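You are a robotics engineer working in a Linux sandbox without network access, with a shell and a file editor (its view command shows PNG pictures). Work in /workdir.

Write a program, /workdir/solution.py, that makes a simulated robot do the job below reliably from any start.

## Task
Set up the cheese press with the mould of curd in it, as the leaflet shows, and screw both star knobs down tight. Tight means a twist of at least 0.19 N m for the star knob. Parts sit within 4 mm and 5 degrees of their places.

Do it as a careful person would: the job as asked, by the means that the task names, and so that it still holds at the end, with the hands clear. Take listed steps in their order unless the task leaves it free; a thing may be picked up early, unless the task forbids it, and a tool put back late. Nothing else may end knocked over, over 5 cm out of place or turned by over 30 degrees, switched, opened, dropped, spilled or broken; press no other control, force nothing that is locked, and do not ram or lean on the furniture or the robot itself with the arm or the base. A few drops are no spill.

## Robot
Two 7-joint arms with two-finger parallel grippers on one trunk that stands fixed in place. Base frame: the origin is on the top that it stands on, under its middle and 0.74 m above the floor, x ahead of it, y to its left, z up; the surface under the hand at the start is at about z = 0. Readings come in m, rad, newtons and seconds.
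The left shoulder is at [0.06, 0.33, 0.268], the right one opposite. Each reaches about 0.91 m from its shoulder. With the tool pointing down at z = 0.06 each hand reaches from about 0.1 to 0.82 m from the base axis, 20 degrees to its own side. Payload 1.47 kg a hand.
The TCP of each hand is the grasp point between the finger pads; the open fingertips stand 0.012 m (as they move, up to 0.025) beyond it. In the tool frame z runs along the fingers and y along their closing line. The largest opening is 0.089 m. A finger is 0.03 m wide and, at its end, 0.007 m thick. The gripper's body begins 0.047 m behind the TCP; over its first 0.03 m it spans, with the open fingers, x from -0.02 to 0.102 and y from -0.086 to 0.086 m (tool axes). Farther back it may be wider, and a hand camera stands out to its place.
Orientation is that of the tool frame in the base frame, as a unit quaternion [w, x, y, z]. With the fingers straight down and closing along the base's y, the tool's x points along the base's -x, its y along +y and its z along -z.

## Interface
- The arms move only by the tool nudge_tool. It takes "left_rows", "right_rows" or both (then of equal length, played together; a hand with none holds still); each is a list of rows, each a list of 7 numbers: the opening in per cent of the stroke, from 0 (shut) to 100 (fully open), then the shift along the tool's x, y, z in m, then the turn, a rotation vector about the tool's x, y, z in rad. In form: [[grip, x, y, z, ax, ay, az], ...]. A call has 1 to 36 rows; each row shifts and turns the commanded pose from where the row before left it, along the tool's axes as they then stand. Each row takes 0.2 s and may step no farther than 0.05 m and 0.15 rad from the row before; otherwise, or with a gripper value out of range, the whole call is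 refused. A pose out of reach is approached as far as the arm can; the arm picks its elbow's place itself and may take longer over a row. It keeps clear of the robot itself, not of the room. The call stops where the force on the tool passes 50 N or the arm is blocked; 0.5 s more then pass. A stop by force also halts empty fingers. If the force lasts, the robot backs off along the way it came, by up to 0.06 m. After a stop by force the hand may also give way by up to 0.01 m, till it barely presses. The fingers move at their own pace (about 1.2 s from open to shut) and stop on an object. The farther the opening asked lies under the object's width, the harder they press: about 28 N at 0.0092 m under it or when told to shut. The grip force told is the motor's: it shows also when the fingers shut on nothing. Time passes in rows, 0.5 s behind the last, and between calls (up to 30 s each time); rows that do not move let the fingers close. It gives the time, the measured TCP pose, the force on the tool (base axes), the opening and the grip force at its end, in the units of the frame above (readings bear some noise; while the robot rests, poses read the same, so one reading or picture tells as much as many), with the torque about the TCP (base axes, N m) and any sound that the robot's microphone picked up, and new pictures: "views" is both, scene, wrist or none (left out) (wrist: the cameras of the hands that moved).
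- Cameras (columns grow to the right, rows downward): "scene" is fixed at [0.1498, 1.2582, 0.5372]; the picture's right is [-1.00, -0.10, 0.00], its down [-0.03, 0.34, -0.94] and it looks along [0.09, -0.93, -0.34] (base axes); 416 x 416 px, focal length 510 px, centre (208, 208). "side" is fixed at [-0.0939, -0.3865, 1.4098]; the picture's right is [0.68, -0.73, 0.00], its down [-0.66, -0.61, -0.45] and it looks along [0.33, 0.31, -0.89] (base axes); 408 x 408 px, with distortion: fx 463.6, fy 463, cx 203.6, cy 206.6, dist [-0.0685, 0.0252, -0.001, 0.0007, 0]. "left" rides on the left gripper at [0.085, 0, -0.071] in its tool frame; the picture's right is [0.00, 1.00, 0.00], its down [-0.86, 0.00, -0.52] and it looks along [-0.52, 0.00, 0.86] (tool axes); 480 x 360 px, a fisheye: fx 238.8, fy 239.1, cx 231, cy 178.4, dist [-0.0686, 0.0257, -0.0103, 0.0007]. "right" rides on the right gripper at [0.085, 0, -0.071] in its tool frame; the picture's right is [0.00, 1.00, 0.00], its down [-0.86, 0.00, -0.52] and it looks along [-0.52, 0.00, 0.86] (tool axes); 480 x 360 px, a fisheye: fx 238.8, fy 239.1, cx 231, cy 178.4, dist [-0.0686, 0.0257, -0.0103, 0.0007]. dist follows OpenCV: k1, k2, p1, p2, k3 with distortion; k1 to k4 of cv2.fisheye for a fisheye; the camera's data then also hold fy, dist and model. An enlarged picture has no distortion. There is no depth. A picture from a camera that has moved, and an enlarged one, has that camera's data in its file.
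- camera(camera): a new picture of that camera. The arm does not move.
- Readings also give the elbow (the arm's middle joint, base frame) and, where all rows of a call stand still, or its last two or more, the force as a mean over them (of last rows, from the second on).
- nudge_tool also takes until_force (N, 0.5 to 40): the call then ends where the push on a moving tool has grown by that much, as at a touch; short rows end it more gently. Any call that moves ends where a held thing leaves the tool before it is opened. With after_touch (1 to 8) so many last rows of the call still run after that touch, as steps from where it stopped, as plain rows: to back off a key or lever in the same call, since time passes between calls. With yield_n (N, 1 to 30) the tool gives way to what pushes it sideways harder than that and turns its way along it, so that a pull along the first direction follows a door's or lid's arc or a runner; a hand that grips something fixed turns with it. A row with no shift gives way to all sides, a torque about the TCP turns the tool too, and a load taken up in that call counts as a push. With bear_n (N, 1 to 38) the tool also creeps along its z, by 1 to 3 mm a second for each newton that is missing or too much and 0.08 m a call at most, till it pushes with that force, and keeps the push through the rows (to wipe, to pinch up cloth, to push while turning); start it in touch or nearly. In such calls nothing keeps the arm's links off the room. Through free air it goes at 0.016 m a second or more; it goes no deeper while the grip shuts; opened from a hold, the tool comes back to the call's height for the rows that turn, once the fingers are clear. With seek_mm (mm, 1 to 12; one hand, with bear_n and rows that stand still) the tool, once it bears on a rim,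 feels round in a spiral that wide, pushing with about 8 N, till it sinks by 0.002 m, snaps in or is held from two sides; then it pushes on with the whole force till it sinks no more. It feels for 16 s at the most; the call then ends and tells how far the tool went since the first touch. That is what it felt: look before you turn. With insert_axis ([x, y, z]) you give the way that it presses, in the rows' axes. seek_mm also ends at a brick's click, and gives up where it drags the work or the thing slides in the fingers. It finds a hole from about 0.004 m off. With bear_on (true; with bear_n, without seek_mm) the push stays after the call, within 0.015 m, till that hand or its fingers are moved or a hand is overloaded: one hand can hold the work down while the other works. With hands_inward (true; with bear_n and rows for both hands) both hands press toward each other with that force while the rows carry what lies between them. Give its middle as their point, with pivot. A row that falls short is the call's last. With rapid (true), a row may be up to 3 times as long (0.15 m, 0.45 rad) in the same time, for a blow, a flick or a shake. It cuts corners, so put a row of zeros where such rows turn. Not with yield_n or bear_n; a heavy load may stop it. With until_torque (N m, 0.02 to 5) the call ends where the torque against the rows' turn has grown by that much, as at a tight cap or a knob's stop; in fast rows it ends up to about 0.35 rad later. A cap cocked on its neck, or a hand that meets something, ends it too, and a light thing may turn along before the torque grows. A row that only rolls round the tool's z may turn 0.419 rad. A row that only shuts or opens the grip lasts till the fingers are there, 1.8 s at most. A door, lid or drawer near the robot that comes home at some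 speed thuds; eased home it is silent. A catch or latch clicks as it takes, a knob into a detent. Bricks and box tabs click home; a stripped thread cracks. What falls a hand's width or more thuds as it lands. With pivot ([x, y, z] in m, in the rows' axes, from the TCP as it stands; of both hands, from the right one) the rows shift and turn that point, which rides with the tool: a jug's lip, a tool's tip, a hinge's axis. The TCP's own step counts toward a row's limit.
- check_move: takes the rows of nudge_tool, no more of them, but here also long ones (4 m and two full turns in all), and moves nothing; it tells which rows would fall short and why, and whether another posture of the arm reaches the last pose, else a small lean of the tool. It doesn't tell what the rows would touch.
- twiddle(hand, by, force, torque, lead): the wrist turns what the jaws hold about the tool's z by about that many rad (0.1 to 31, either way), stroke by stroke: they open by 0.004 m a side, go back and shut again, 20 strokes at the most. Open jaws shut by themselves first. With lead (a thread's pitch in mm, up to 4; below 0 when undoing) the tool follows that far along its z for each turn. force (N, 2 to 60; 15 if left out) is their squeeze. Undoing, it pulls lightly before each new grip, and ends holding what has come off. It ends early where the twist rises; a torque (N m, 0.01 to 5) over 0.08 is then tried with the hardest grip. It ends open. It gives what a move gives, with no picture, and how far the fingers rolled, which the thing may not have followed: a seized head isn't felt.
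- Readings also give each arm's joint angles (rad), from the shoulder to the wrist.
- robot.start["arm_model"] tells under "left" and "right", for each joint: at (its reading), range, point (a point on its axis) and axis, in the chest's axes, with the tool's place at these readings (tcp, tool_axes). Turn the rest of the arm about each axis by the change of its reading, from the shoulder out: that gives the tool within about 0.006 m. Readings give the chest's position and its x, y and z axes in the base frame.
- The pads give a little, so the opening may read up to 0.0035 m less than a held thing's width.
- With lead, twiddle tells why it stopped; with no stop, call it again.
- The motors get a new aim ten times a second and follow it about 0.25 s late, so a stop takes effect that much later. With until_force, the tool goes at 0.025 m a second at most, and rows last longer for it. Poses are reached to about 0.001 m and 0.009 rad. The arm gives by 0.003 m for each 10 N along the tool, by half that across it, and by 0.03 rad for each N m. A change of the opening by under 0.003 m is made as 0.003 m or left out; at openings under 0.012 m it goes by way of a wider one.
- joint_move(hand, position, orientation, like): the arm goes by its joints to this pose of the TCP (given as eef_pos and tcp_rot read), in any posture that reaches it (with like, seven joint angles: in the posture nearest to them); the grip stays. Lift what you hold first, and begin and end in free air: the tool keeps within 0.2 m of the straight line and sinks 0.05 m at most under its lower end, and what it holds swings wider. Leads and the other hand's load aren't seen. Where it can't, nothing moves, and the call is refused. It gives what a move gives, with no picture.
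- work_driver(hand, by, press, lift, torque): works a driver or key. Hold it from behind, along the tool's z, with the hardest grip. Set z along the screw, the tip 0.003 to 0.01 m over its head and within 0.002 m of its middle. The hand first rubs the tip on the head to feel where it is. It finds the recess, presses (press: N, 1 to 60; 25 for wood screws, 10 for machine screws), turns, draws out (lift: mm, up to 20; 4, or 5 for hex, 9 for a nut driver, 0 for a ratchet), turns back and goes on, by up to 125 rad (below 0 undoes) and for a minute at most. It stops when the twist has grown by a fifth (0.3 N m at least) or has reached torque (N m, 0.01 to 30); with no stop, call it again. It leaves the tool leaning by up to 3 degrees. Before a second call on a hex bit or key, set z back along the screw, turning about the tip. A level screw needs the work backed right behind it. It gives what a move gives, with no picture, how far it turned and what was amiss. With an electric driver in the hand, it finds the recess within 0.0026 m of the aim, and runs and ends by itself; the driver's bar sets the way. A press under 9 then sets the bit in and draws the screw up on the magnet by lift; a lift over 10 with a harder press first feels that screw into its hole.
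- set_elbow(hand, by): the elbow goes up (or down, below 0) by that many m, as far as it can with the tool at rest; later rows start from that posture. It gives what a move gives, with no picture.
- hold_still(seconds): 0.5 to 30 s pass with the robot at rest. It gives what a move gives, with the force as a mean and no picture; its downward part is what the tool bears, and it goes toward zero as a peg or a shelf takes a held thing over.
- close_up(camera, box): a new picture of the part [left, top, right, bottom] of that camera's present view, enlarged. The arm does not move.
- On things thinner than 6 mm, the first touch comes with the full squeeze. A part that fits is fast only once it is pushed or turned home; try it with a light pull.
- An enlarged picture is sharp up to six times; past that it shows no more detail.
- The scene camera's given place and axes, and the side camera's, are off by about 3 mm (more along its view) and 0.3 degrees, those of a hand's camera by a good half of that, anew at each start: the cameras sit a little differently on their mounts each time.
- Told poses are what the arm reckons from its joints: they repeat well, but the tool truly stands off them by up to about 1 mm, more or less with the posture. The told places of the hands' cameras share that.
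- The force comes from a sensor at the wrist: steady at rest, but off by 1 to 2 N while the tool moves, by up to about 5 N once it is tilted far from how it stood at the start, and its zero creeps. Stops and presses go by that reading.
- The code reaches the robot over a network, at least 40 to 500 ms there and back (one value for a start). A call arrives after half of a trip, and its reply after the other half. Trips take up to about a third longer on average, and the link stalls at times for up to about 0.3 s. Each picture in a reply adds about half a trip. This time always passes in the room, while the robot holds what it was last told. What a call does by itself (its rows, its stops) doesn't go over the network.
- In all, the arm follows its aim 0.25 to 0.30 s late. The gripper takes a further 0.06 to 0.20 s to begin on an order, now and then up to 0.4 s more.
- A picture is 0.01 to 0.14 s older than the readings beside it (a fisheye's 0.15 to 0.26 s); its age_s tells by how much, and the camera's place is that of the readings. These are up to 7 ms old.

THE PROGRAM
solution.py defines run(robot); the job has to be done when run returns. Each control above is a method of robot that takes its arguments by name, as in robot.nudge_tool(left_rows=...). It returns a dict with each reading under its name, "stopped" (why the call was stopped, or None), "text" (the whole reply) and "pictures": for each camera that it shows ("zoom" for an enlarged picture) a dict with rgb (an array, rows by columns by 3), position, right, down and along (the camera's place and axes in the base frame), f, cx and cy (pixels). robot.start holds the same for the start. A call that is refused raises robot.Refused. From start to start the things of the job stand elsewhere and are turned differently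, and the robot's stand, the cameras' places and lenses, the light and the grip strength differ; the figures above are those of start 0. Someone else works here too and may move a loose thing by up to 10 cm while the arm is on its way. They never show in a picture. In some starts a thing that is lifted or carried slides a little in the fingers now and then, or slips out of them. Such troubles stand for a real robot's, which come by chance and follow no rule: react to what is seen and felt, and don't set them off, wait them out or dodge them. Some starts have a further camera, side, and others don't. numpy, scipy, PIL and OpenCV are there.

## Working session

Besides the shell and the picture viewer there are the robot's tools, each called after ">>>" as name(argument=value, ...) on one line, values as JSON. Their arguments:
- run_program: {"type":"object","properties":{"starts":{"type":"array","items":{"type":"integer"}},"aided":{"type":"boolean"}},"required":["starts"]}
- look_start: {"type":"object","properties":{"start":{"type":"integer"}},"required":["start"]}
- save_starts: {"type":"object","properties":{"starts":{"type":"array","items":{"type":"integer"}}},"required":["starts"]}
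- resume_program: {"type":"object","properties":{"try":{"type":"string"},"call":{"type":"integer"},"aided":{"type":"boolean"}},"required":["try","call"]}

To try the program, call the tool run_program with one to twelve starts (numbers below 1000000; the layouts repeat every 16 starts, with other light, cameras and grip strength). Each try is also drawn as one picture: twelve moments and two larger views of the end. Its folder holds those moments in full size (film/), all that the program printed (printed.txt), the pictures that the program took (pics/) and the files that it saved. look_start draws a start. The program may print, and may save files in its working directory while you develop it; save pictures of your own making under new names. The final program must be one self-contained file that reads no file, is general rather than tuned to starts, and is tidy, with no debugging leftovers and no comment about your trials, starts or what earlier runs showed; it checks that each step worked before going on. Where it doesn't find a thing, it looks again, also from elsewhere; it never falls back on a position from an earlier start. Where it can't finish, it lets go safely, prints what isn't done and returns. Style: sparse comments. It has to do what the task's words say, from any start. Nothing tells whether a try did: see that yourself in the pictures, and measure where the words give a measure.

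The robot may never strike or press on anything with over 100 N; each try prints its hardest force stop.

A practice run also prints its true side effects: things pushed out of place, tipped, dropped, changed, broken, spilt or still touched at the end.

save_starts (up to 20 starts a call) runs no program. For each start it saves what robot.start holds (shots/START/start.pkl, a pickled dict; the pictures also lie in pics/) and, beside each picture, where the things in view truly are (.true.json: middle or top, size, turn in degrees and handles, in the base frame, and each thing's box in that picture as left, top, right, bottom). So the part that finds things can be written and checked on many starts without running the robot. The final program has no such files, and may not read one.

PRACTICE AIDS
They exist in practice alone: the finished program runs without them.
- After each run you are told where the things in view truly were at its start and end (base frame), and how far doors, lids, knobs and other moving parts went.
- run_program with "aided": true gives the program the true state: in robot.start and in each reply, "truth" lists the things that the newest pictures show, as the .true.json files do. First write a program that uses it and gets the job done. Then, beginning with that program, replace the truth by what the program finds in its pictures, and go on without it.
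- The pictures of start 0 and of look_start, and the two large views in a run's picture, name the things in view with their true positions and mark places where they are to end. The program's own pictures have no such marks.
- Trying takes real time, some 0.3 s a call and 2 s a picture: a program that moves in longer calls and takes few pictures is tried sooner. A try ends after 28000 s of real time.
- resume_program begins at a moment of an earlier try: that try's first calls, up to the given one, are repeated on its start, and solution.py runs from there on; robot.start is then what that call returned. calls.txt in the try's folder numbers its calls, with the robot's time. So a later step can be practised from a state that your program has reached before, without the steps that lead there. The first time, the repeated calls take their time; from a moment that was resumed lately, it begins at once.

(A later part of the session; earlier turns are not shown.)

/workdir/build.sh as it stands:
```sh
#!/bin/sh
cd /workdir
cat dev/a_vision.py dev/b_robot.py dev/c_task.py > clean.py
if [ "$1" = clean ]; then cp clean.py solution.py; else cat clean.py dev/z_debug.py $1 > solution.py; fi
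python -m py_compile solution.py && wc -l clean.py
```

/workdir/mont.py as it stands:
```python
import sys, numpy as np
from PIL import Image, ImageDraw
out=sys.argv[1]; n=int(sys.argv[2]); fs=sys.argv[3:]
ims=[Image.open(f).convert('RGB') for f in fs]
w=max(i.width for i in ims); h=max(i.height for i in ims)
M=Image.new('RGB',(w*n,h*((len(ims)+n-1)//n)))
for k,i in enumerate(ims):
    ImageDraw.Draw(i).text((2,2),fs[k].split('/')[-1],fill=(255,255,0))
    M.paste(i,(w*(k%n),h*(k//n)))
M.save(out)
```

```bash
cd /workdir; cat dev/z_debug.py; cat dev/drop1.py; cat dev/off.py; ls runs
```

```text
# ================= DEV ONLY
import pickle, time, traceback, functools
np.set_printoptions(precision=4, suppress=True, linewidth=200)
_n = [0]; _T = [0.0]; _calls = [0]; _quiet = [0]
def log(*a): print(f"[{_calls[0]} {_T[0]:.0f}s]", *a)
def _p(f): return np.r_[f[:3, 3] * 1000, np.degrees(part_yaw(f)), np.degrees(tilt(f))].round(2)
_match = match
def match(view, kind, guess, spans, tool=None):
    f, s = _match(view, kind, guess, spans, tool)
    if view.picture.get("model") != "fisheye" and not (tool is not None and spans[0] > 0.002 and s < 0.5):
        _n[0] += 1
        img = np.ascontiguousarray(view.picture["rgb"]).copy()
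        o = kind.outline(carry(np.linalg.inv(f), view.eye))
        for u in view.pixels(carry(f, o[:, :3])):
            if np.abs(u).max() < 2000: cv2.circle(img, (int(u[0] * 16), int(u[1] * 16)), 12, (0, 255, 0), -1, cv2.LINE_AA, 4)
        cv2.putText(img, f"{_n[0]} c{_calls[0]} {kind.name} {s:.2f}", (4, 20), 0, 0.6, (255, 255, 0), 2)
        cv2.imwrite(f"ov_{_n[0]:03d}.jpg", img[..., ::-1])
        _M.append(dict(n=_n[0], call=_calls[0], kind=kind.name, guess=guess, spans=spans, tool=tool, told=view.told, frame=view.frame, found=f, share=s))
        log("match", _n[0], kind.name, f"{s:.2f}", _p(f), "d", ((f - guess)[:3, 3] * 1000 @ (np.eye(3) if tool is None else tool[:3, :3])).round(2))
    return f, s
_M = []
class _Spy:
    def __init__(s, r): s._r = r; s.start = r.start; s.Refused = r.Refused
    def __getattr__(s, k):
        def f(**a):
            _calls[0] += 1
            r = getattr(s._r, k)(**a)
            _T[0] = r.get("t", _T[0])
            if r.get("stopped"): "by as much as was asked" in r["stopped"] or log("STOP", k, r["stopped"])
            if k == "check_move" and "every row" not in r["text"]: log("check:", r["text"][:260])
            if k in ("twiddle",) or "sound" in r.get("text", "") or "heard" in r.get("text", ""): log("TEXT", r["text"][:700].replace("\n", " | "))
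            return r
        return f
def _trace(cls, name, after):
    g = getattr(cls, name)
    @functools.wraps(g)
    def f(self, *a, **k):
        r = g(self, *a, **k); after(self, r, *a, **k); return r
    setattr(cls, name, f)
def _err(h): return f"err {((h.tcp - h.aim)[:3, 3] * 1000).round(1)} rot {(rotvec(h.tcp[:3, :3] @ h.aim[:3, :3].T) * 1000).round(0)} F {np.array(h.read('wrist_force'))} w {h.read('grip_width')} gf {h.read('grasp_force')}"
_trace(Hand, "settle", lambda h, r, g: log("settle", _err(h)))
_trace(Hand, "feel", lambda h, r, *a: log("feel", r, "foot", _p(h.tcp @ h.held) if h.load else _p(h.tcp), _err(h)))
_trace(Hand, "fingers", lambda h, r, o: log("fingers", round(o, 4), _err(h)))
_g = Hand.lift_elbow
def _le(h):
    a, c = np.array(h.read("joint angles")), _calls[0]; _g(h)
    if c != _calls[0]: log("elbow", a, np.array(h.read("joint angles")), _err(h))
Hand.lift_elbow = _le
_trace(Hand, "unwind", lambda h, r, g: log("unwind", h.name, np.array(h.read("joint angles"))))
_trace(Job, "scan", lambda j, r, h, *a: log("scan", h.name, _p(h.tcp), "missing", [k.name for k in j.missing()]))
_trace(Job, "calibrate", lambda j, r, h: log("mount", h.name, h.mount[:3, 3] * 1000, rotvec(h.mount[:3, :3]) * 1000))
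_trace(Job, "take", lambda j, r, h, p, w: log("TOOK", h.name, p.kind.name, "lean", round(np.degrees(np.arctan2(h.held[0, 2], -h.held[2, 2]))), "held", h.held[:3, 3] * 1000, "q", np.array(h.read("joint angles"))))
_trace(Job, "inspect", lambda j, r, h: log("held", r, h.held[:3, 3] * 1000, "axis", h.held[:3, 2], _err(h)))
_trace(Job, "fit", lambda j, r, h, s: log("=== FITTED", s.kind.name, _p(s.part.pose), "rel base", (np.linalg.inv(j.base.pose) @ s.part.pose)[:3, 3] * 1000))
_trace(Job, "tighten", lambda j, r, h, z: log("TIGHT", r, h.read("torque"), z))
_trace(Job, "hunt", lambda j, r, s: log("HUNTED", s.kind.name, _p(j.room.parts[-1].pose), "axis", j.room.parts[-1].pose[:3, 2], "seated", s.done))
_trace(Job, "set_down", lambda j, r, h, t: log("SET DOWN", _p(h.tcp), np.array(h.read("joint angles"))))
_trace(Hand, "route", lambda h, r, g: log("route", h.name, h.load and h.load.name, "to", _p(g), r and (len(r), [int(p[2, 3] * 1000) for p in r[::max(1, len(r) // 8)]])) if h.load or not r else None)
def _draw(view, kind, f, text, colour=(0, 255, 0)):
    img = np.ascontiguousarray(view.picture["rgb"]).copy()
    for g in f:
        e, s = kind.contours(carry(np.linalg.inv(g), view.eye[None]), 1)
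        for u in view.pixels(carry(g, e[0][s[0], :3])):
            if np.abs(u).max() < 2000: cv2.circle(img, (int(u[0] * 16), int(u[1] * 16)), 10, colour, -1, cv2.LINE_AA, 4)
    cv2.putText(img, text, (4, 20), 0, 0.55, (255, 255, 0), 2)
    return img[..., ::-1]
_breed = breed
_B = []
def breed(views, kind, *a, **k):
    t = time.time(); f, m = _breed(views, kind, *a, **k); _n[0] += 1
    sh = [round(float(agreement(v, kind, f[:1], 0, 1)[1][0]), 2) for v in views]
    cv2.imwrite(f"ov_{_n[0]:03d}.jpg", np.hstack([cv2.resize(_draw(v, kind, f[:1], f"{_n[0]} c{_calls[0]} {m[0]:.2f} {sh}"), None, fx=360 / v.rgb.shape[0], fy=360 / v.rgb.shape[0]) for v in views]))
    log("breed", _n[0], kind.name, len(views), m[:4].round(2), sh, _p(f[0]), "axis", f[0][:3, 2].round(2), f"{time.time() - t:.1f}s")
    _B.append(dict(n=_n[0], kind=kind.name, views=[(v.picture, v.told, v.frame) for v in views], found=f[0]))
    return f, m
_STATE = None
def _state(j):
    P = j.room.parts
    return dict(call=_calls[0], bare=np.packbits(j.room.bare), parts=[(p.kind.name, p.pose, p.placed) for p in P], seats=[P.index(s.part) if s.part in P else None for s in j.seats], last_seen=j.last_seen,
              posts=[P.index(p) for p in [j.base, *j.posts]], hands=[dict(mount=h.mount, camera=h.camera, base=h.base, aim=h.aim, opening=h.opening, held=h.held, load=h.load and h.load.name) for h in j.hands])
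def _save(j): pickle.dump(_state(j), open(f"state_{_calls[0]}.pkl", "wb"))
def _restore(j, st):
    K = {k.name: k for k in [*STOCK, POST]}; _calls[0] = st["call"] + 3
    j.room.bare = np.unpackbits(st["bare"])[:j.room.bare.size].reshape(j.room.bare.shape) > 0
    P = j.room.parts = [Part(K[n], p, pl) for n, p, pl in st["parts"]]
    for s, i in zip(j.seats, st["seats"]): s.part = None if i is None else P[i]; s.done = i is not None
    j.base, *j.posts = [P[i] for i in st["posts"]]; j.last_seen = st["last_seen"]
    for h, d in zip(j.hands, st["hands"]): h.__dict__.update(d); h.overview = h.view(h.lens); h.load = d["load"] and K[d["load"]]
    j.room.note(j.hands[0].view(j.hands[0].lens)); j.survey = lambda: None
for _name in ("complete", "survey", "fetch", "recover", "hunt"): _trace(Job, _name, lambda j, r, *a: _save(j))
_init = Trouble.__init__
def _ti(self, *a): log("TROUBLE", *a); _init(self, *a)
Trouble.__init__ = _ti
def run(robot):
    spy = _Spy(robot)
    if any(n not in robot.start.get("pictures", {}) or "arm_model" not in robot.start for n in SIDE):
        spy.start = dict(robot.hold_still(seconds=0.5)); spy.start["pictures"] = {n: robot.camera(camera=n)["pictures"][n] for n in SIDE}
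    job = Job(spy)
    if _STATE: _restore(job, _STATE)
    import sys, io
    out, sys.stdout = sys.stdout, open("log.txt", "w", buffering=1)
    try: job.run()
    except Exception: traceback.print_exc(file=sys.stdout)
    log("end"); sys.stdout = out
    for l in open("log.txt"):
        if "TROUBLE" in l or "### " in l or "Error" in l or "HUNTED" in l or l.startswith(("Not done", "The ")): print(l.strip()[:130])
    pickle.dump(_M, open("matches.pkl", "wb")); pickle.dump(_B, open("breeds.pkl", "wb"))
    r = job.room
    if r.to_wall is not None:
        img = np.dstack([(r.to_leaflet < 0) * 255, r.bare * 160, (r.to_wall < 0) * 255]).astype(np.uint8)
        cv2.imwrite("room.png", img.transpose(1, 0, 2)[::-1, ::-1])
_KINDS = [KNOB, MOULD, KNOB, SPRING]
def _truth(j, kind):
    for h in j.hands:
        for t in h.readings.get("truth", []) if isinstance(h.readings.get("truth"), list) else []:
            if t.get("name", "").startswith(kind.name): log("TRUTH", h.name, {k: v for k, v in t.items() if k not in ("box", "handles")})
_trace(Job, "hunt", lambda j, r, s: _truth(j, s.kind))
def _exp(self):
    self.persist(self.survey)
    rng = np.random.default_rng(int(abs(self.base.pose[0, 3]) * 1e4))
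    for kind in _KINDS:
        seat = next(s for s in self.seats if s.kind is kind)
        log("##### KIND", kind.name)
        def drop():
            hand = self.fetch(seat)
            spots = [xy for xy in grid((0.2, -0.55), (0.5, 0.55), 0.02)[..., :2].reshape(-1, 2) if 0.28 < hand.radius(standing(xy)) < 0.5 and min(h.radius(standing(xy)) for h in self.hands) > 0.27 and self.room.read(self.room.to_leaflet, xy[None])[0] > 0.12]
            xy = max(spots, key=lambda xy: min(p.distance(xy) for p in self.room.parts))
            goals = [hanging((0, 0, 0), hand.azimuth(standing(xy)) + rng.choice([-1, 1]) * rng.uniform(0.5, 2.0), 1.1 if kind is MOULD else 0.8) for _ in range(10)]
            hand.travel(*[pose((*xy - carry(goal @ hand.held, kind.middle)[:2], hand.hang(goal) + 0.07)) @ goal for goal in goals])
            self.last_seen = np.r_[xy, 0.02]
            hand.fingers(STROKE); hand.load = None
            hand.go(raised(hand.aim, 0.05)); log("DROPPED", xy)
        def again():
            while kind in self.missing(): self.hunt(seat)
            for p in self.room.parts:
                if p.kind is kind and p.upright and any(q.kind is kind and not q.upright for q in self.room.parts): p.placed = True
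            hand = self.fetch(seat)
            self.inspect(hand)
            log("### RECOVERED", kind.name)
            for p in self.room.parts: p.placed = p.kind in (BASE, POST)
            self.set_down(hand, hand)
        try:
            self.persist(drop); self.persist(again)
        except Trouble: log("### GAVE UP", kind.name)
Job.run = _exp
ATTEMPTS = 3
exec(open('/workdir/dev/geo.py').read())
class Fake:
    class Refused(Exception): pass
    def __init__(s, start): s.start = pickle.load(open(f'/workdir/shots/{start % 48}/start.pkl','rb'))
def job_at(run, call):
    st = pickle.load(open(f'/workdir/runs/{run}/state_{call}.pkl','rb'))
    j = Job(Fake(int(run.split('start')[1])))
    j.room.bare = np.unpackbits(st["bare"])[:j.room.bare.size].reshape(j.room.bare.shape) > 0
    P = j.room.parts = [Part(KINDS[n], p, pl) for n, p, pl in st["parts"]]
    j.base, *j.posts = [P[i] for i in st["posts"]]; j.last_seen = st["last_seen"]
    j.room.note(j.hands[0].view(j.hands[0].lens))
    for h, d in zip(j.hands, st["hands"]): h.__dict__.update(d); h.load = d["load"] and KINDS[d["load"]]; h.reaches = lambda p: True
    return j
def plot(j, name, marks=(), box=((-0.1,-0.8),(0.85,0.8))):
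    pts = grid(*box, 0.002); r = j.room
    img = np.full(pts.shape, 235, np.uint8)
    img[r.read(r.to_wall, pts) < 0] = (120,120,120); img[r.read(r.to_leaflet, pts) < 0] = (200,200,120)
    for p in r.parts: img[p.distance(pts) < 0] = (60,110,180)
    for f, s in FEET: img[np.linalg.norm(pts[...,:2]-f,axis=2) < s] = 0
    for xy, c in marks: img[np.linalg.norm(pts[...,:2]-xy[:2],axis=2) < 0.005] = c
    cv2.imwrite(name, img.transpose(1,0,2)[::-1,::-1])
002_start0
003_start1
004_start0
005_start0
006_start0
007_start12
007_start2
007_start6
008_start2
011_start0
012_start0
013_start0
014_start0
015_start1
015_start3
016_start3
017_start3
018_start3
019_start3
020_start3
021_start3
022_start3
023_start3
024_start3
025_start3
026_start100
026_start101
026_start102
027_start101
027_start102
028_start102
029_start102
030_start4
031_start5
032_start5
033_start7
```

```bash
cd /workdir; ./build.sh
```

```text
1553 clean.py
```

>>> run_program(starts=[103,104,105])

```text
start 103: the program ran to its end; ended at 1029 s after 469 calls; force stops 0; side effects: none; picture: runs/034_start103/film.png
truly, at the start (base frame, m): press base middle [0.361, -0.065, 0.111], turned -101.0 degrees; whey dish middle [0.406, 0.284, 0.012], turned -156.0 degrees; curd mould middle [0.585, -0.28, 0.037], turned 56.0 degrees; follower disc middle [0.254, 0.16, 0.019], turned -84.0 degrees; pusher block middle [0.374, -0.398, 0.032], turned -74.0 degrees; press bar middle [0.136, -0.024, 0.009], turned -80.0 degrees; press spring middle [0.451, 0.131, 0.018], turned -24.0 degrees; thrust washer middle [0.286, -0.251, 0.005], turned -27.0 degrees; press spring middle [0.235, 0.302, 0.018], turned 24.0 degrees; thrust washer middle [0.445, -0.328, 0.005], turned 21.0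 degrees; star knob middle [0.517, -0.16, 0.014], turned 24.0 degrees; star knob middle [0.105, -0.191, 0.014], turned 125.0 degrees; leaflet middle [0.622, 0.218, 0.133], turned -90.0 degrees
truly, at the end (base frame, m): press base middle [0.361, -0.065, 0.111], turned -101.0 degrees; whey dish middle [0.36, -0.064, 0.042], turned 142.0 degrees; curd mould middle [0.362, -0.065, 0.071], turned 135.0 degrees; follower disc middle [0.361, -0.065, 0.103], turned -95.0 degrees; pusher block middle [0.361, -0.064, 0.129], turned -24.0 degrees; press bar middle [0.361, -0.065, 0.159], turned -101.0 degrees; press spring middle [0.345, -0.151, 0.186], turned -154.0 degrees; thrust washer middle [0.345, -0.151, 0.208], turned 9.0 degrees; press spring middle [0.378, 0.021, 0.186], turned -32.0 degrees; thrust washer middle [0.378, 0.021, 0.208], turned -50.0 degrees; star knob middle [0.345, -0.151, 0.228], turned 94.0 degrees; star knob middle [0.377, 0.022, 0.228], turned -131.0 degrees
The press is set up and both knobs are tight.

start 104: the program ran to its end; ended at 1102 s after 634 calls; force stops 0; side effects: none; picture: runs/034_start104/film.png
truly, at the start (base frame, m): press base middle [0.444, -0.085, 0.111], turned -28.0 degrees; whey dish middle [0.347, 0.154, 0.012], turned -87.0 degrees; curd mould middle [0.468, -0.334, 0.037], turned -22.0 degrees; follower disc middle [0.226, 0.314, 0.019], turned 144.0 degrees; pusher block middle [0.311, -0.275, 0.032], turned -119.0 degrees; press bar middle [0.257, -0.058, 0.009], turned -88.0 degrees; press spring middle [0.455, 0.25, 0.018], turned 105.0 degrees; thrust washer middle [0.336, -0.454, 0.005], turned 165.0 degrees; press spring middle [0.163, 0.163, 0.018], turned -46.0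 degrees; thrust washer middle [0.094, -0.189, 0.005], turned -68.0 degrees; star knob middle [0.147, 0.048, 0.014], turned -159.0 degrees; star knob middle [0.2, -0.159, 0.014], turned -88.0 degrees; leaflet middle [0.62, 0.367, 0.133], turned -99.0 degrees
truly, at the end (base frame, m): press base middle [0.444, -0.084, 0.111], turned -28.0 degrees; whey dish middle [0.444, -0.085, 0.042], turned -91.0 degrees; curd mould middle [0.444, -0.085, 0.071], turned -51.0 degrees; follower disc middle [0.445, -0.085, 0.103], turned 70.0 degrees; pusher block middle [0.444, -0.085, 0.129], turned -102.0 degrees; press bar middle [0.445, -0.085, 0.159], turned -29.0 degrees; press spring middle [0.521, -0.126, 0.186], turned 130.0 degrees; thrust washer middle [0.521, -0.126, 0.208], turned -42.0 degrees; press spring middle [0.367, -0.043, 0.186], turned -21.0 degrees; thrust washer middle [0.368, -0.043, 0.208], turned -142.0 degrees; star knob middle [0.367, -0.043, 0.228], turned 105.0 degrees; star knob middle [0.522, -0.126, 0.228], turned 29.0 degrees
[286 452s] TROUBLE the right hand stopped: stopped in row 28 (right hand): the held thing left the tool; the commanded pose is now
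[297 468s] HUNTED press spring [627.   -56.72   0.    45.79   0.  ] axis [0. 0. 1.] seated False
[310 494s] TROUBLE the press spring is not properly in the fingers
[326 520s] HUNTED press spring [411.57 191.73   0.   173.21   0.  ] axis [0. 0. 1.] seated False
[545 925s] TROUBLE the knob does not meet its post
The press is set up and both knobs are tight.

start 105: the program ran to its end; ended at 931 s after 562 calls; force stops 0; side effects: none; picture: runs/034_start105/film.png
truly, at the start (base frame, m): press base middle [0.4, -0.028, 0.111], turned 108.0 degrees; whey dish middle [0.453, 0.26, 0.012], turned -8.0 degrees; curd mould middle [0.387, -0.465, 0.037], turned 73.0 degrees; follower disc middle [0.3, 0.192, 0.019], turned 65.0 degrees; pusher block middle [0.344, -0.338, 0.032], turned 69.0 degrees; press bar middle [0.134, 0.15, 0.009], turned -115.0 degrees; press spring middle [0.206, 0.345, 0.018], turned 106.0 degrees; thrust washer middle [0.222, -0.076, 0.005], turned 152.0 degrees; press spring middle [0.276, 0.346, 0.018], turned 87.0 degrees; thrust washer middle [0.199, -0.259, 0.005], turned -133.0 degrees; star knob middle [0.567, -0.256, 0.014], turned -167.0 degrees; star knob middle [0.196, -0.012, 0.014], turned 72.0 degrees; leaflet middle [0.669, 0.314, 0.133], turned -92.0 degrees
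truly, at the end (base frame, m): press base middle [0.401, -0.027, 0.111], turned 108.0 degrees; whey dish middle [0.401, -0.028, 0.042], turned -10.0 degrees; curd mould middle [0.402, -0.027, 0.071], turned -165.0 degrees; follower disc middle [0.402, -0.028, 0.103], turned 68.0 degrees; pusher block middle [0.402, -0.028, 0.129], turned 120.0 degrees; press bar middle [0.401, -0.027, 0.159], turned -72.0 degrees; press spring middle [0.373, 0.057, 0.186], turned 67.0 degrees; thrust washer middle [0.428, -0.111, 0.208], turned 140.0 degrees; press spring middle [0.428, -0.111, 0.186], turned 72.0 degrees; thrust washer middle [0.372, 0.057, 0.208], turned 146.0 degrees; star knob middle [0.373, 0.057, 0.228], turned -13.0 degrees; star knob middle [0.428, -0.11, 0.228], turned 121.0 degrees
[309 502s] TROUBLE the fingers meet something at the thrust washer
[319 514s] HUNTED thrust washer [ 198.98 -258.05    0.    -69.42    0.  ] axis [0. 0. 1.] seated False
[328 527s] TROUBLE the fingers meet something at the thrust washer
[338 538s] HUNTED thrust washer [ 199.76 -258.4     0.    -76.24    0.  ] axis [0. 0. 1.] seated False
[345 548s] TROUBLE the fingers meet something at the thrust washer
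[355 560s] HUNTED thrust washer [ 199.93 -258.42    0.    -21.94    0.  ] axis [0. 0. 1.] seated False
[361 569s] TROUBLE the fingers meet something at the thrust washer
[371 581s] HUNTED thrust washer [ 199.91 -258.43    0.   -177.77    0.  ] axis [0. 0. 1.] seated False
[480 776s] TROUBLE the star knob is not properly in the fingers
[491 791s] HUNTED star knob [ 539.72 -323.79    0.   -166.11    0.  ] axis [0. 0. 1.] seated False
The press is set up and both knobs are tight.
```

```bash
cd /workdir; grep -n "TIGHT\|TROUBLE" runs/034_start10[345]/log.txt | cut -c1-200; grep -n -B30 -A25 "does not meet its post" runs/034_start104/log.txt | cut -c1-220 | head -90
```

```text
runs/034_start103/log.txt:230:[382 823s] TIGHT True [0.04, 0.06, 0.28] -0.01
runs/034_start103/log.txt:272:[463 1012s] TIGHT True [0.01, 0.05, 0.29] -0.01
runs/034_start104/log.txt:176:[286 452s] TROUBLE the right hand stopped: stopped in row 28 (right hand): the held thing left the tool; the commanded pose is now the measured one
runs/034_start104/log.txt:189:[310 494s] TROUBLE the press spring is not properly in the fingers
runs/034_start104/log.txt:332:[514 868s] TIGHT True [0.06, 0.06, 0.33] 0.02
runs/034_start104/log.txt:356:[545 925s] TROUBLE the knob does not meet its post
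runs/034_start104/log.txt:395:[621 1082s] TIGHT True [0.01, 0.05, 0.34] 0.03
runs/034_start105/log.txt:192:[309 502s] TROUBLE the fingers meet something at the thrust washer
runs/034_start105/log.txt:202:[328 527s] TROUBLE the fingers meet something at the thrust washer
runs/034_start105/log.txt:212:[345 548s] TROUBLE the fingers meet something at the thrust washer
runs/034_start105/log.txt:222:[361 569s] TROUBLE the fingers meet something at the thrust washer
runs/034_start105/log.txt:284:[468 760s] TIGHT True [-0.01, -0.01, 0.32] 0.0
runs/034_start105/log.txt:290:[480 776s] TROUBLE the star knob is not properly in the fingers
runs/034_start105/log.txt:322:[555 917s] TIGHT True [0.05, -0.05, 0.32] 0.01
326-[488 813s] fingers 0.026 err [-0.1 -0.2 -0. ] rot [0. 0. 3.] F [-0.1 -0.6  1.3] w 0.0371 gf 28.0
327-[493 826s] fingers 0.026 err [-0.1  0.1  0.2] rot [ 1. -3.  3.] F [-0.5 -0.5  1.3] w 0.0371 gf 28.3
328-[498 839s] fingers 0.026 err [ 0.1 -0.2  0. ] rot [ 2.  3. -1.] F [-0.2 -0.4  1.3] w 0.0371 gf 27.5
329-[503 852s] fingers 0.026 err [-0.2  0.2  0. ] rot [1. 6. 6.] F [-0.5 -0.6  1.5] w 0.0371 gf 28.0
330-[508 863s] fingers 0.026 err [-0.2 -0.1 -0.4] rot [-1. -2.  7.] F [-0.4 -0.1  1.4] w 0.0371 gf 27.8
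331-[509 864s] STOP nudge_tool stopped in row 7 (right hand): the torque grew by the amount asked; the commanded pose is now the measured one
332-[514 868s] TIGHT True [0.06, 0.06, 0.33] 0.02
333-[515 870s] fingers 0.056 err [-0.5 -0.  -0.8] rot [-2.  1.  3.] F [0.4 0.  1.2] w 0.056 gf 0.0
334-[520 881s] unwind right [-0.869 -0.96  -0.227  2.421 -0.188  1.67  -1.288]
335-[524 888s] match 130 star knob 0.88 [146.21  46.94   0.    21.19   0.  ] d [1.33 1.47 0.  ]
336-[528 893s] settle err [-0.   0.1 -0.2] rot [-1.  3.  1.] F [0.4 0.1 0.2] w 0.0557 gf 0.0
337-[529 895s] feel False foot [146.1   46.9   32.1  -98.76   0.26] err [-0.1 -0.   0. ] rot [-1.  4.  1.] F [ 0.4 -0.1  0.2] w 0.0557 gf 0.1
338-[530 897s] fingers 0.026 err [-0.1 -0.1  0.1] rot [-1.  4.  1.] F [0.6 0.  0.6] w 0.0371 gf 28.0
339-[531 899s] TOOK left star knob lean 0 held [-0.2097 -0.     32.1991] q [ 0.291 -0.356  1.115  2.833  0.634  0.562 -0.897]
340-[532 899s] route left star knob to [307.07 -44.58 282.2    1.65   0.  ] (21, [62, 77, 77, 77, 77, 112, 152, 176, 222, 262, 282])
341-[534 904s] match 131 post 0.94 [366.11 -43.07  -0.   151.65   0.  ] d [-0.93 -0.21  0.  ]
342-[535 904s] match 132 star knob 0.50 [305.68 -44.04 250.15 121.48   0.52] d [-0.65  0.14  0.25]
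343-[535 904s] match 133 star knob 0.73 [298.75 -44.1  244.93 121.48   0.65] d [-7.57  0.02  5.46]
344-[535 904s] match 134 star knob 0.74 [298.23 -44.11 244.58 121.48   0.36] d [-8.1   0.01 -2.18]
345-[535 904s] held True [-7.7842  0.0233 37.6608] axis [-0.0093  0.0041 -0.9999] err [-0.4  0.5  0.3] rot [-2. -0. -3.] F [ 0.4  0.  -0.2] w 0.0371 gf 27.8
346-[537 907s] settle err [ 0.1  0.1 -0. ] rot [-2. -2. -0.] F [ 0.3  0.1 -0.2] w 0.0371 gf 27.9
347-[538 909s] feel True foot [366.5  -43.05 220.59 121.56   0.28] err [0.2 0.1 0.1] rot [-3. -3. -1.] F [0.3 0.1 0.5] w 0.0371 gf 28.0
348-[540 917s] feel False foot [381.54 -44.24 226.17 -72.9    1.39] err [0.1 0.3 0.2] rot [-2.  4.  4.] F [ 0.4  0.1 -0.1] w 0.0371 gf 28.2
349-[543 921s] match 135 star knob 0.12 [365.93 -41.54 236.52 121.72   0.27] d [-0.42 -0.84 -0.39]
350-[543 921s] match 136 star knob 0.68 [365.34 -42.36 231.01 121.71   1.65] d [-0.98 -0.04  5.12]
351-[543 921s] match 137 star knob 0.68 [365.09 -42.37 230.84 121.71   1.82] d [-1.31 -0.04 -2.7 ]
352-[543 921s] match 138 star knob 0.69 [364.78 -42.41 230.6  121.7    2.  ] d [ -1.69  -0.02 -10.46]
353-[543 921s] held True [-8.7744 -0.0021 41.372 ] axis [ 0.019   0.0041 -0.9998] err [0.3 0.3 0. ] rot [ 5. -1. -1.] F [ 0.4  0.  -0.1] w 0.0371 gf 28.1
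354-[544 923s] settle err [ 0.   0.1 -0. ] rot [-0. -1.  2.] F [ 0.1  0.1 -0.4] w 0.0371 gf 27.8
355-[545 925s] feel False foot [366.46 -44.25 218.26 121.78   0.12] err [ 0.1 -0.   0.3] rot [ 2. -1.  3.] F [ 0.6 -0.1 -0.2] w 0.0371 gf 27.2
356:[545 925s] TROUBLE the knob does not meet its post
357:Mishap: the knob does not meet its post
358-[548 928s] route left star knob to [307.99  30.09  81.58   0.26   1.09] (13, [281, 278, 265, 252, 240, 220, 200, 180, 160, 140, 120, 101, 81])
359-[551 932s] match 139 star knob 0.10 [300.24  30.64  39.67 120.39   0.48] d [ 0.46 -0.93  0.42]
360-[551 932s] match 140 star knob 0.66 [300.24  29.63  35.8  120.39   0.68] d [0.38 0.1  4.28]
361-[551 932s] match 141 star knob 0.69 [299.66  29.6   35.36 120.39   0.49] d [-0.05  0.1  -3.28]
362-[551 932s] match 142 star knob 0.72 [297.74  29.6   33.87 120.39   1.05] d [-1.87  0.05 -9.83]
363-[551 932s] held True [-8.3956  0.0939 45.6565] axis [ 0.0097  0.0041 -0.9999] err [-0.1 -0.3  0. ] rot [2. 1. 1.] F [ 0.2  0.  -0.1] w 0.0371 gf 28.2
364-[552 934s] settle err [0.2 0.1 0.1] rot [ 1. -1. -0.] F [ 0.2 -0.2 -0.2] w 0.0371 gf 27.5
365-[553 938s] feel False foot [300.55  30.07  -4.75 120.18   0.37] err [ 0.4 -0.1  1.2] rot [ 2. -2. -1.] F [0.4 0.  0.2] w 0.0371 gf 28.0
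366-[554 939s] fingers 0.046 err [ 0.4 -0.1  1.2] rot [ 2. -4. -1.] F [ 0.4 -0.1  0.1] w 0.0461 gf 0.0
367-[555 942s] SET DOWN [308.3   30.   100.8    0.23   0.81] [-0.604 -0.574  1.478  2.466  0.757  0.885  0.325]
368-[558 944s] elbow [-0.604 -0.574  1.478  2.466  0.757  0.885  0.325] [-0.195 -0.124  1.086  2.515  0.154  0.688  0.771] err [0.3 0.7 0.6] rot [ 6. -2. -0.] F [ 0.3 -0.1  0.1] w 0.0461 gf 0.1
369-[561 951s] unwind left [-1.428 -0.93   0.07   2.429  0.058  1.639  1.492]
370-[565 960s] match 143 star knob 0.81 [308.27  31.93   0.   120.16   0.  ] d [8.27 1.93 0.  ]
371-[566 961s] settle err [ 0.  -0.2 -0.2] rot [-0.  2. -2.] F [0.4 0.2 1. ] w 0.056 gf 0.1
372-[567 963s] feel False foot [308.7   31.4   31.9    0.     0.23] err [ 0.4 -0.5 -0.2] rot [-0.  4. -3.] F [0.4 0.3 0.8] w 0.056 gf 0.1
373-[568 965s] fingers 0.026 err [ 0.4 -0.4 -0.1] rot [ 2.  4. -3.] F [0.5 0.5 1. ] w 0.0371 gf 28.0
374-[569 967s] TOOK right star knob lean 0 held [-0.3055 -0.     32.0023] q [-1.031 -0.531  2.009  2.314  0.756  0.738  0.426]
375-[570 968s] elbow [-1.031 -0.531  2.009  2.314  0.756  0.738  0.426] [-1.379 -0.314  2.363  2.347  0.396  0.606  0.677] err [ 0.1 -0.3  0. ] rot [ 2.  4. -3.] F [0.4 0.4 0.6] w 0.0371 gf 27.8
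376-[571 968s] route right star knob to [ 426.09  -41.34  282.   -178.35    0.  ] (40, [61, 128, 128, 128, 128, 128, 133, 222])
377-[574 978s] match 144 post 0.96 [366.69 -42.78  -0.   151.65   0.  ] d [0.57 0.28 0.  ]
378-[575 978s] match 145 star knob 0.70 [425.93 -41.04 249.21 -58.26   0.52] d [ 0.61 -0.07  1.59]
379-[575 978s] match 146 star knob 0.70 [426.32 -41.03 248.88 -58.25   0.3 ] d [ 0.21 -0.07  1.92]
380-[575 978s] match 147 star knob 0.72 [426.48 -41.02 248.75 -58.25   0.2 ] d [ 0.07 -0.11 -5.96]
381-[575 978s] held True [ 0.3083 -0.0734 33.5922] axis [-0.0065 -0.002  -1.    ] err [0.1 0.4 0.6] rot [-6.  2. -1.] F [0.4 0.1 0.3] w 0.0371 gf 27.9
382-[577 981s] settle err [0. 0. 0.] rot [-1. -1.  1.] F [0.3 0.1 0.6] w 0.0371 gf 27.4
```

```bash
cd /workdir; grep -n -B14 -A3 "TROUBLE the fingers meet" runs/034_start105/log.txt | cut -c1-240 | head -120; sed -n '/^\[37[0-9] /,/FITTED/p' runs/034_start105/log.txt | cut -c1-200 | head -30
```

```text
178-[292 476s] route right thrust washer to [ 415.24 -169.01  276.3    77.81    0.  ] (21, [56, 71, 71, 71, 74, 111, 139, 176, 216, 256, 276])
179-[294 480s] match 73 post 0.91 [ 426.86 -111.35    0.    107.81    0.  ] d [-1.04 -0.98  0.  ]
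180-[295 480s] match 74 thrust washer 0.90 [ 415.15 -169.08  250.16  -12.47    0.15] d [-0.13  0.09  0.14]
181-[295 480s] match 75 thrust washer 0.90 [ 415.11 -169.27  249.97  -12.47    0.17] d [-0.33  0.1   0.33]
182-[295 480s] match 76 thrust washer 0.89 [ 415.07 -169.53  249.71  -12.47    0.34] d [-0.6   0.11 -7.41]
183-[295 480s] held True [ 0.1891  0.0926 26.4417] axis [-0.0022 -0.0014 -1.    ] err [-0.2 -0.1  0.2] rot [-3.  0.  2.] F [ 0.1  0.3 -0.2] w 0.0295 gf 27.6
184-[297 484s] settle err [ 0.   0.1 -0.1] rot [-2. -1.  2.] F [ 0.1  0.3 -0.2] w 0.0295 gf 27.7
185-[298 489s] feel False foot [ 426.76 -111.05  203.06  -12.42    0.22] err [-0.2  0.4  0.1] rot [-3. -3.  3.] F [0.2 0.2 0.9] w 0.0295 gf 27.8
186-[299 490s] fingers 0.038 err [-0.2  0.4  0.1] rot [-3. -3.  3.] F [0.2 0.3 0.3] w 0.0377 gf 0.0
187-[301 493s] match 77 thrust washer 0.85 [ 426.67 -110.57  204.    -12.59    0.  ] d [-0.19  0.78  0.  ]
188-[301 493s] === FITTED thrust washer [ 426.86 -111.35  204.    -12.59    0.  ] rel base [-87.7648   0.0575 204.    ]
189-[305 496s] match 78 thrust washer 1.00 [ 199.73 -258.66    0.      0.      0.  ] d [-0.3   1.22  0.  ]
190-[308 501s] settle err [ 0.   0.2 -0.1] rot [ 0. -3. -1.] F [0.1 0.1 0.3] w 0.0476 gf 0.0
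191-[309 502s] feel True foot [ 202.   -257.2    40.2    29.88    9.88] err [0. 0. 0.] rot [0. 0. 0.] F [0.  0.2 0.3] w 0.0476 gf 0.0
192:[309 502s] TROUBLE the fingers meet something at the thrust washer
193-Mishap: the fingers meet something at the thrust washer
194-[315 509s] breed 79 thrust washer 1 [0.86 0.77 0.77 0.77] [1.0] [ 201.49 -254.71   13.4  -114.79   24.34] axis [-0.34 -0.23 -0.91] 1.2s
195-[316 509s] breed 80 thrust washer 1 [0.76 0.75 0.75 0.74] [0.99] [ 200.74 -257.8     2.04  171.26    4.89] axis [-0.07  0.05  1.  ] 0.5s
196-[319 514s] breed 81 thrust washer 2 [0.71 0.71 0.7  0.69] [0.99, 0.97] [ 199.41 -258.53   -0.74  -79.83    3.76] axis [-0.06  0.03  1.  ] 1.1s
197-[319 514s] breed 82 thrust washer 2 [0.69] [1.0, 0.94] [ 198.98 -258.05    0.    -69.42    0.  ] axis [0. 0. 1.] 0.6s
198-[319 514s] HUNTED thrust washer [ 198.98 -258.05    0.    -69.42    0.  ] axis [0. 0. 1.] seated False
199-[323 520s] match 83 thrust washer 1.00 [ 199.03 -258.54    0.    -69.42    0.  ] d [ 0.05 -0.49  0.  ]
200-[327 526s] settle err [0.1 0.1 0. ] rot [ 1. -1.  0.] F [-0.1  0.2  0.3] w 0.0476 gf 0.0
201-[328 527s] feel True foot [ 202.1  -257.2    42.4    20.59    9.91] err [0. 0. 0.] rot [0. 0. 0.] F [-0.1  0.3  0.2] w 0.0476 gf 0.1
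202:[328 527s] TROUBLE the fingers meet something at the thrust washer
203-Mishap: the fingers meet something at the thrust washer
204-[334 533s] breed 84 thrust washer 1 [0.85 0.77 0.76 0.76] [1.0] [ 199.61 -256.72    4.45  -12.57   26.98] axis [0.38 0.25 0.89] 1.2s
205-[335 533s] breed 85 thrust washer 1 [0.79 0.76 0.76 0.76] [0.84] [ 195.5  -259.89    0.11   45.78   23.76] axis [0.35 0.19 0.92] 0.6s
206-[338 538s] breed 86 thrust washer 2 [0.77 0.74 0.73 0.73] [1.0, 0.99] [ 199.03 -258.53    7.44  -53.92    1.67] axis [ 0.01  0.03 -1.  ] 1.1s
207-[338 538s] breed 87 thrust washer 2 [0.73] [0.98, 0.97] [ 199.76 -258.4     0.    -76.24    0.  ] axis [ 0. -0.  1.] 0.5s
208-[338 538s] HUNTED thrust washer [ 199.76 -258.4     0.    -76.24    0.  ] axis [0. 0. 1.] seated False
209-[342 544s] match 88 thrust washer 1.00 [ 199.36 -258.86    0.    -76.24    0.  ] d [-0.4  -0.46  0.  ]
210-[344 547s] settle err [ 0.  -0.1  0. ] rot [-2.  0.  1.] F [-0.1  0.4  0.4] w 0.048 gf 0.1
211-[345 548s] feel True foot [ 201.8  -258.3    41.1    28.81   10.1 ] err [0. 0. 0.] rot [0. 0. 0.] F [0.1 0.1 0.5] w 0.048 gf 0.1
212:[345 548s] TROUBLE the fingers meet something at the thrust washer
213-Mishap: the fingers meet something at the thrust washer
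214-[351 555s] breed 89 thrust washer 1 [0.8  0.78 0.78 0.77] [1.0] [ 201.2  -256.21    9.94  -57.25   24.65] axis [0.31 0.28 0.91] 1.3s
215-[352 555s] breed 90 thrust washer 1 [0.8  0.79 0.77 0.76] [0.93] [ 203.03 -255.97   12.67  -65.42   24.13] axis [0.37 0.18 0.91] 0.6s
216-[355 560s] breed 91 thrust washer 2 [0.77 0.77 0.76 0.76] [1.0, 1.0] [ 199.06 -258.28    6.92  -44.9     0.85] axis [-0.   -0.01 -1.  ] 1.2s
217-[355 560s] breed 92 thrust washer 2 [0.75] [1.0, 0.97] [ 199.93 -258.42    0.    -21.94    0.  ] axis [0. 0. 1.] 0.6s
218-[355 560s] HUNTED thrust washer [ 199.93 -258.42    0.    -21.94    0.  ] axis [0. 0. 1.] seated False
219-[359 566s] match 93 thrust washer 1.00 [ 199.59 -258.73    0.    -21.94    0.  ] d [-0.34 -0.31  0.  ]
220-[360 568s] settle err [-0.   0.1 -0.1] rot [ 2. -0. -0.] F [-0.2  0.   0.3] w 0.048 gf 0.1
221-[361 569s] feel True foot [ 201.8  -257.1    39.2    23.06    9.93] err [0. 0. 0.] rot [0. 0. 0.] F [-0.1  0.3  0.6] w 0.048 gf 0.1
222:[361 569s] TROUBLE the fingers meet something at the thrust washer
223-Mishap: the fingers meet something at the thrust washer
224-[367 576s] breed 94 thrust washer 1 [0.85 0.83 0.78 0.77] [1.0] [ 203.46 -253.96   15.08   -1.56   27.85] axis [-0.41 -0.22 -0.88] 1.3s
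225-[368 576s] breed 95 thrust washer 1 [0.77 0.76 0.76 0.75] [1.0] [ 201.44 -257.03    3.52  172.36    1.91] axis [-0.03  0.01  1.  ] 0.6s
[371 581s] breed 96 thrust washer 2 [0.78 0.76 0.76 0.76] [1.0, 0.99] [ 198.63 -258.46   -3.6   170.88    1.45] axis [-0.02 -0.01  1.  ] 1.3s
[371 581s] breed 97 thrust washer 2 [0.71] [0.99, 0.96] [ 199.91 -258.43    0.   -177.77    0.  ] axis [ 0. -0.  1.] 0.6s
[371 581s] HUNTED thrust washer [ 199.91 -258.43    0.   -177.77    0.  ] axis [0. 0. 1.] seated False
[375 587s] match 98 thrust washer 1.00 [ 199.12 -258.9     0.   -177.77    0.  ] d [-0.79 -0.47  0.  ]
[377 592s] settle err [0.1 0.1 0.2] rot [-2. -0. -0.] F [0.2 0.1 0.3] w 0.0484 gf 0.1
[378 593s] feel False foot [ 199.6  -258.1    28.5    32.16   10.09] err [-0.2  0.3 -0.4] rot [-4. -1. -1.] F [0.  0.2 0.4] w 0.0484 gf 0.1
[379 595s] fingers 0.018 err [-0.2  0.3 -0.3] rot [-4. -1. -1.] F [-0.2  0.2  0.6] w 0.03 gf 28.1
[380 597s] TOOK right thrust washer lean -10 held [ 4.1875 -0.     28.3054] q [ 1.269 -1.061 -1.152  3.094 -1.016  1.225  0.614]
[381 597s] route right thrust washer to [ 330.79 -269.73   68.65   17.66   10.09] (9, [58, 73, 73, 73, 73, 73, 73, 73, 68])
[384 600s] match 99 thrust washer 0.93 [ 330.3  -270.79   40.27  167.47    0.16] d [-0.07  0.08 -0.16]
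[384 600s] match 100 thrust washer 0.93 [ 330.44 -270.75   40.37  167.47    0.08] d [ 0.05  0.08 -0.28]
[384 600s] match 101 thrust washer 0.94 [ 330.19 -270.83   40.19  167.47    0.21] d [-1.6   0.11 -7.92]
[384 600s] held True [ 4.1165  0.078  28.1489] axis [-0.1769  0.0034 -0.9842] err [ 0.3 -0.4  0. ] rot [-4.  2. -3.] F [ 0.2  0.1 -0.1] w 0.03 gf 28.2
[385 602s] settle err [-0.2 -0.1  0.1] rot [-1.  1. -2.] F [ 0.1  0.2 -0.2] w 0.03 gf 27.4
[386 605s] feel True foot [ 330.17 -269.98    0.07  167.83    0.24] err [ 0.4  0.1 -0.1] rot [-1.  2.  3.] F [0.  0.3 0.7] w 0.03 gf 28.1
[387 606s] fingers 0.038 err [ 0.4  0.2 -0.1] rot [-1.  2.  3.] F [0.1 0.3 0.5] w 0.0377 gf 0.2
[388 609s] SET DOWN [ 341.3  -266.2    87.4    17.9    10.34] [ 1.56  -0.876 -1.33   2.63  -0.887  1.225  0.632]
[389 610s] elbow [ 1.56  -0.876 -1.33   2.63  -0.887  1.225  0.632] [ 0.874 -0.283 -0.661  2.698 -0.241  0.866  0.11 ] err [-0.1  0.2 -0.7] rot [-1.  2.  3.] F [0.1 0.1 0.3] w 0.0377 gf 0.0
[393 612s] match 102 thrust washer 1.00 [ 330.33 -269.7     0.    167.83    0.  ] d [0.33 0.3  0.  ]
[394 614s] settle err [ 0.1  0.  -0. ] rot [ 0. -1. -2.] F [-0.1  0.3  0.4] w 0.0476 gf 0.1
[395 616s] feel False foot [ 330.7  -269.8    26.3    18.06    0.16] err [ 0.4 -0.1 -0.4] rot [-2. -2.  4.] F [0.2 0.3 0.5] w 0.0476 gf 0.1
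[396 618s] fingers 0.018 err [ 0.6 -0.1 -0.2] rot [-2. -2.  4.] F [0.  0.2 0.7] w 0.03 gf 27.5
[397 619s] TOOK right thrust washer lean 0 held [-0.5522  0.     26.4984] q [ 0.805 -0.274 -0.688  2.916 -0.393  0.468  0.173]
[398 619s] route right thrust washer to [329.26  97.16 276.5  -42.19   0.  ] (28, [56, 71, 75, 115, 160, 176, 183, 223, 237, 276])
[400 626s] match 103 post 0.88 [373.31  56.06   0.   107.81   0.  ] d [-0.41 -0.81  0.  ]
[401 626s] match 104 thrust washer 0.93 [328.3   98.56 249.95 107.96   0.23] d [-0.24  0.05  0.05]
[401 626s] match 105 thrust washer 0.94 [328.23  98.62 249.86 107.96   0.19] d [-0.33  0.05  0.14]
[401 626s] match 106 thrust washer 0.95 [328.05  98.79 249.64 107.96   0.12] d [-0.56  0.05 -7.64]
[401 626s] held True [-0.7918  0.0466 26.5477] axis [-0.002   0.0023 -1.    ] err [-0.3  0.7  0. ] rot [-1. -2.  6.] F [-0.2  0.2  0.1] w 0.03 gf 28.0
[404 630s] settle err [-0.1  0.2 -0.1] rot [-1.  2.  1.] F [-0.1  0.4  0. ] w 0.03 gf 27.3
```

```bash
cd /workdir; R=runs/034_start104; ls $R | head -20; python mont.py m.png 4 $R/ov_132.jpg $R/ov_133.jpg $R/ov_135.jpg $R/ov_136.jpg $R/ov_139.jpg $R/ov_140.jpg $R/ov_143.jpg $R/ov_145.jpg; sed -n '305,312p' runs/034_start105/calls.txt | cut -c1-400
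```

```text
breeds.pkl
calls.txt
film
film.png
log.txt
matches.pkl
ov_001.jpg
ov_002.jpg
ov_003.jpg
ov_004.jpg
ov_005.jpg
ov_006.jpg
ov_007.jpg
ov_008.jpg
ov_009.jpg
ov_010.jpg
ov_011.jpg
ov_012.jpg
ov_013.jpg
ov_014.jpg
305 496.2 s close_up
306 498.5 s nudge_tool
307 499.6 s nudge_tool
308 500.9 s nudge_tool
309 501.9 s nudge_tool
310 502.6 s nudge_tool
311 503.4 s nudge_tool
312 506.6 s nudge_tool
```

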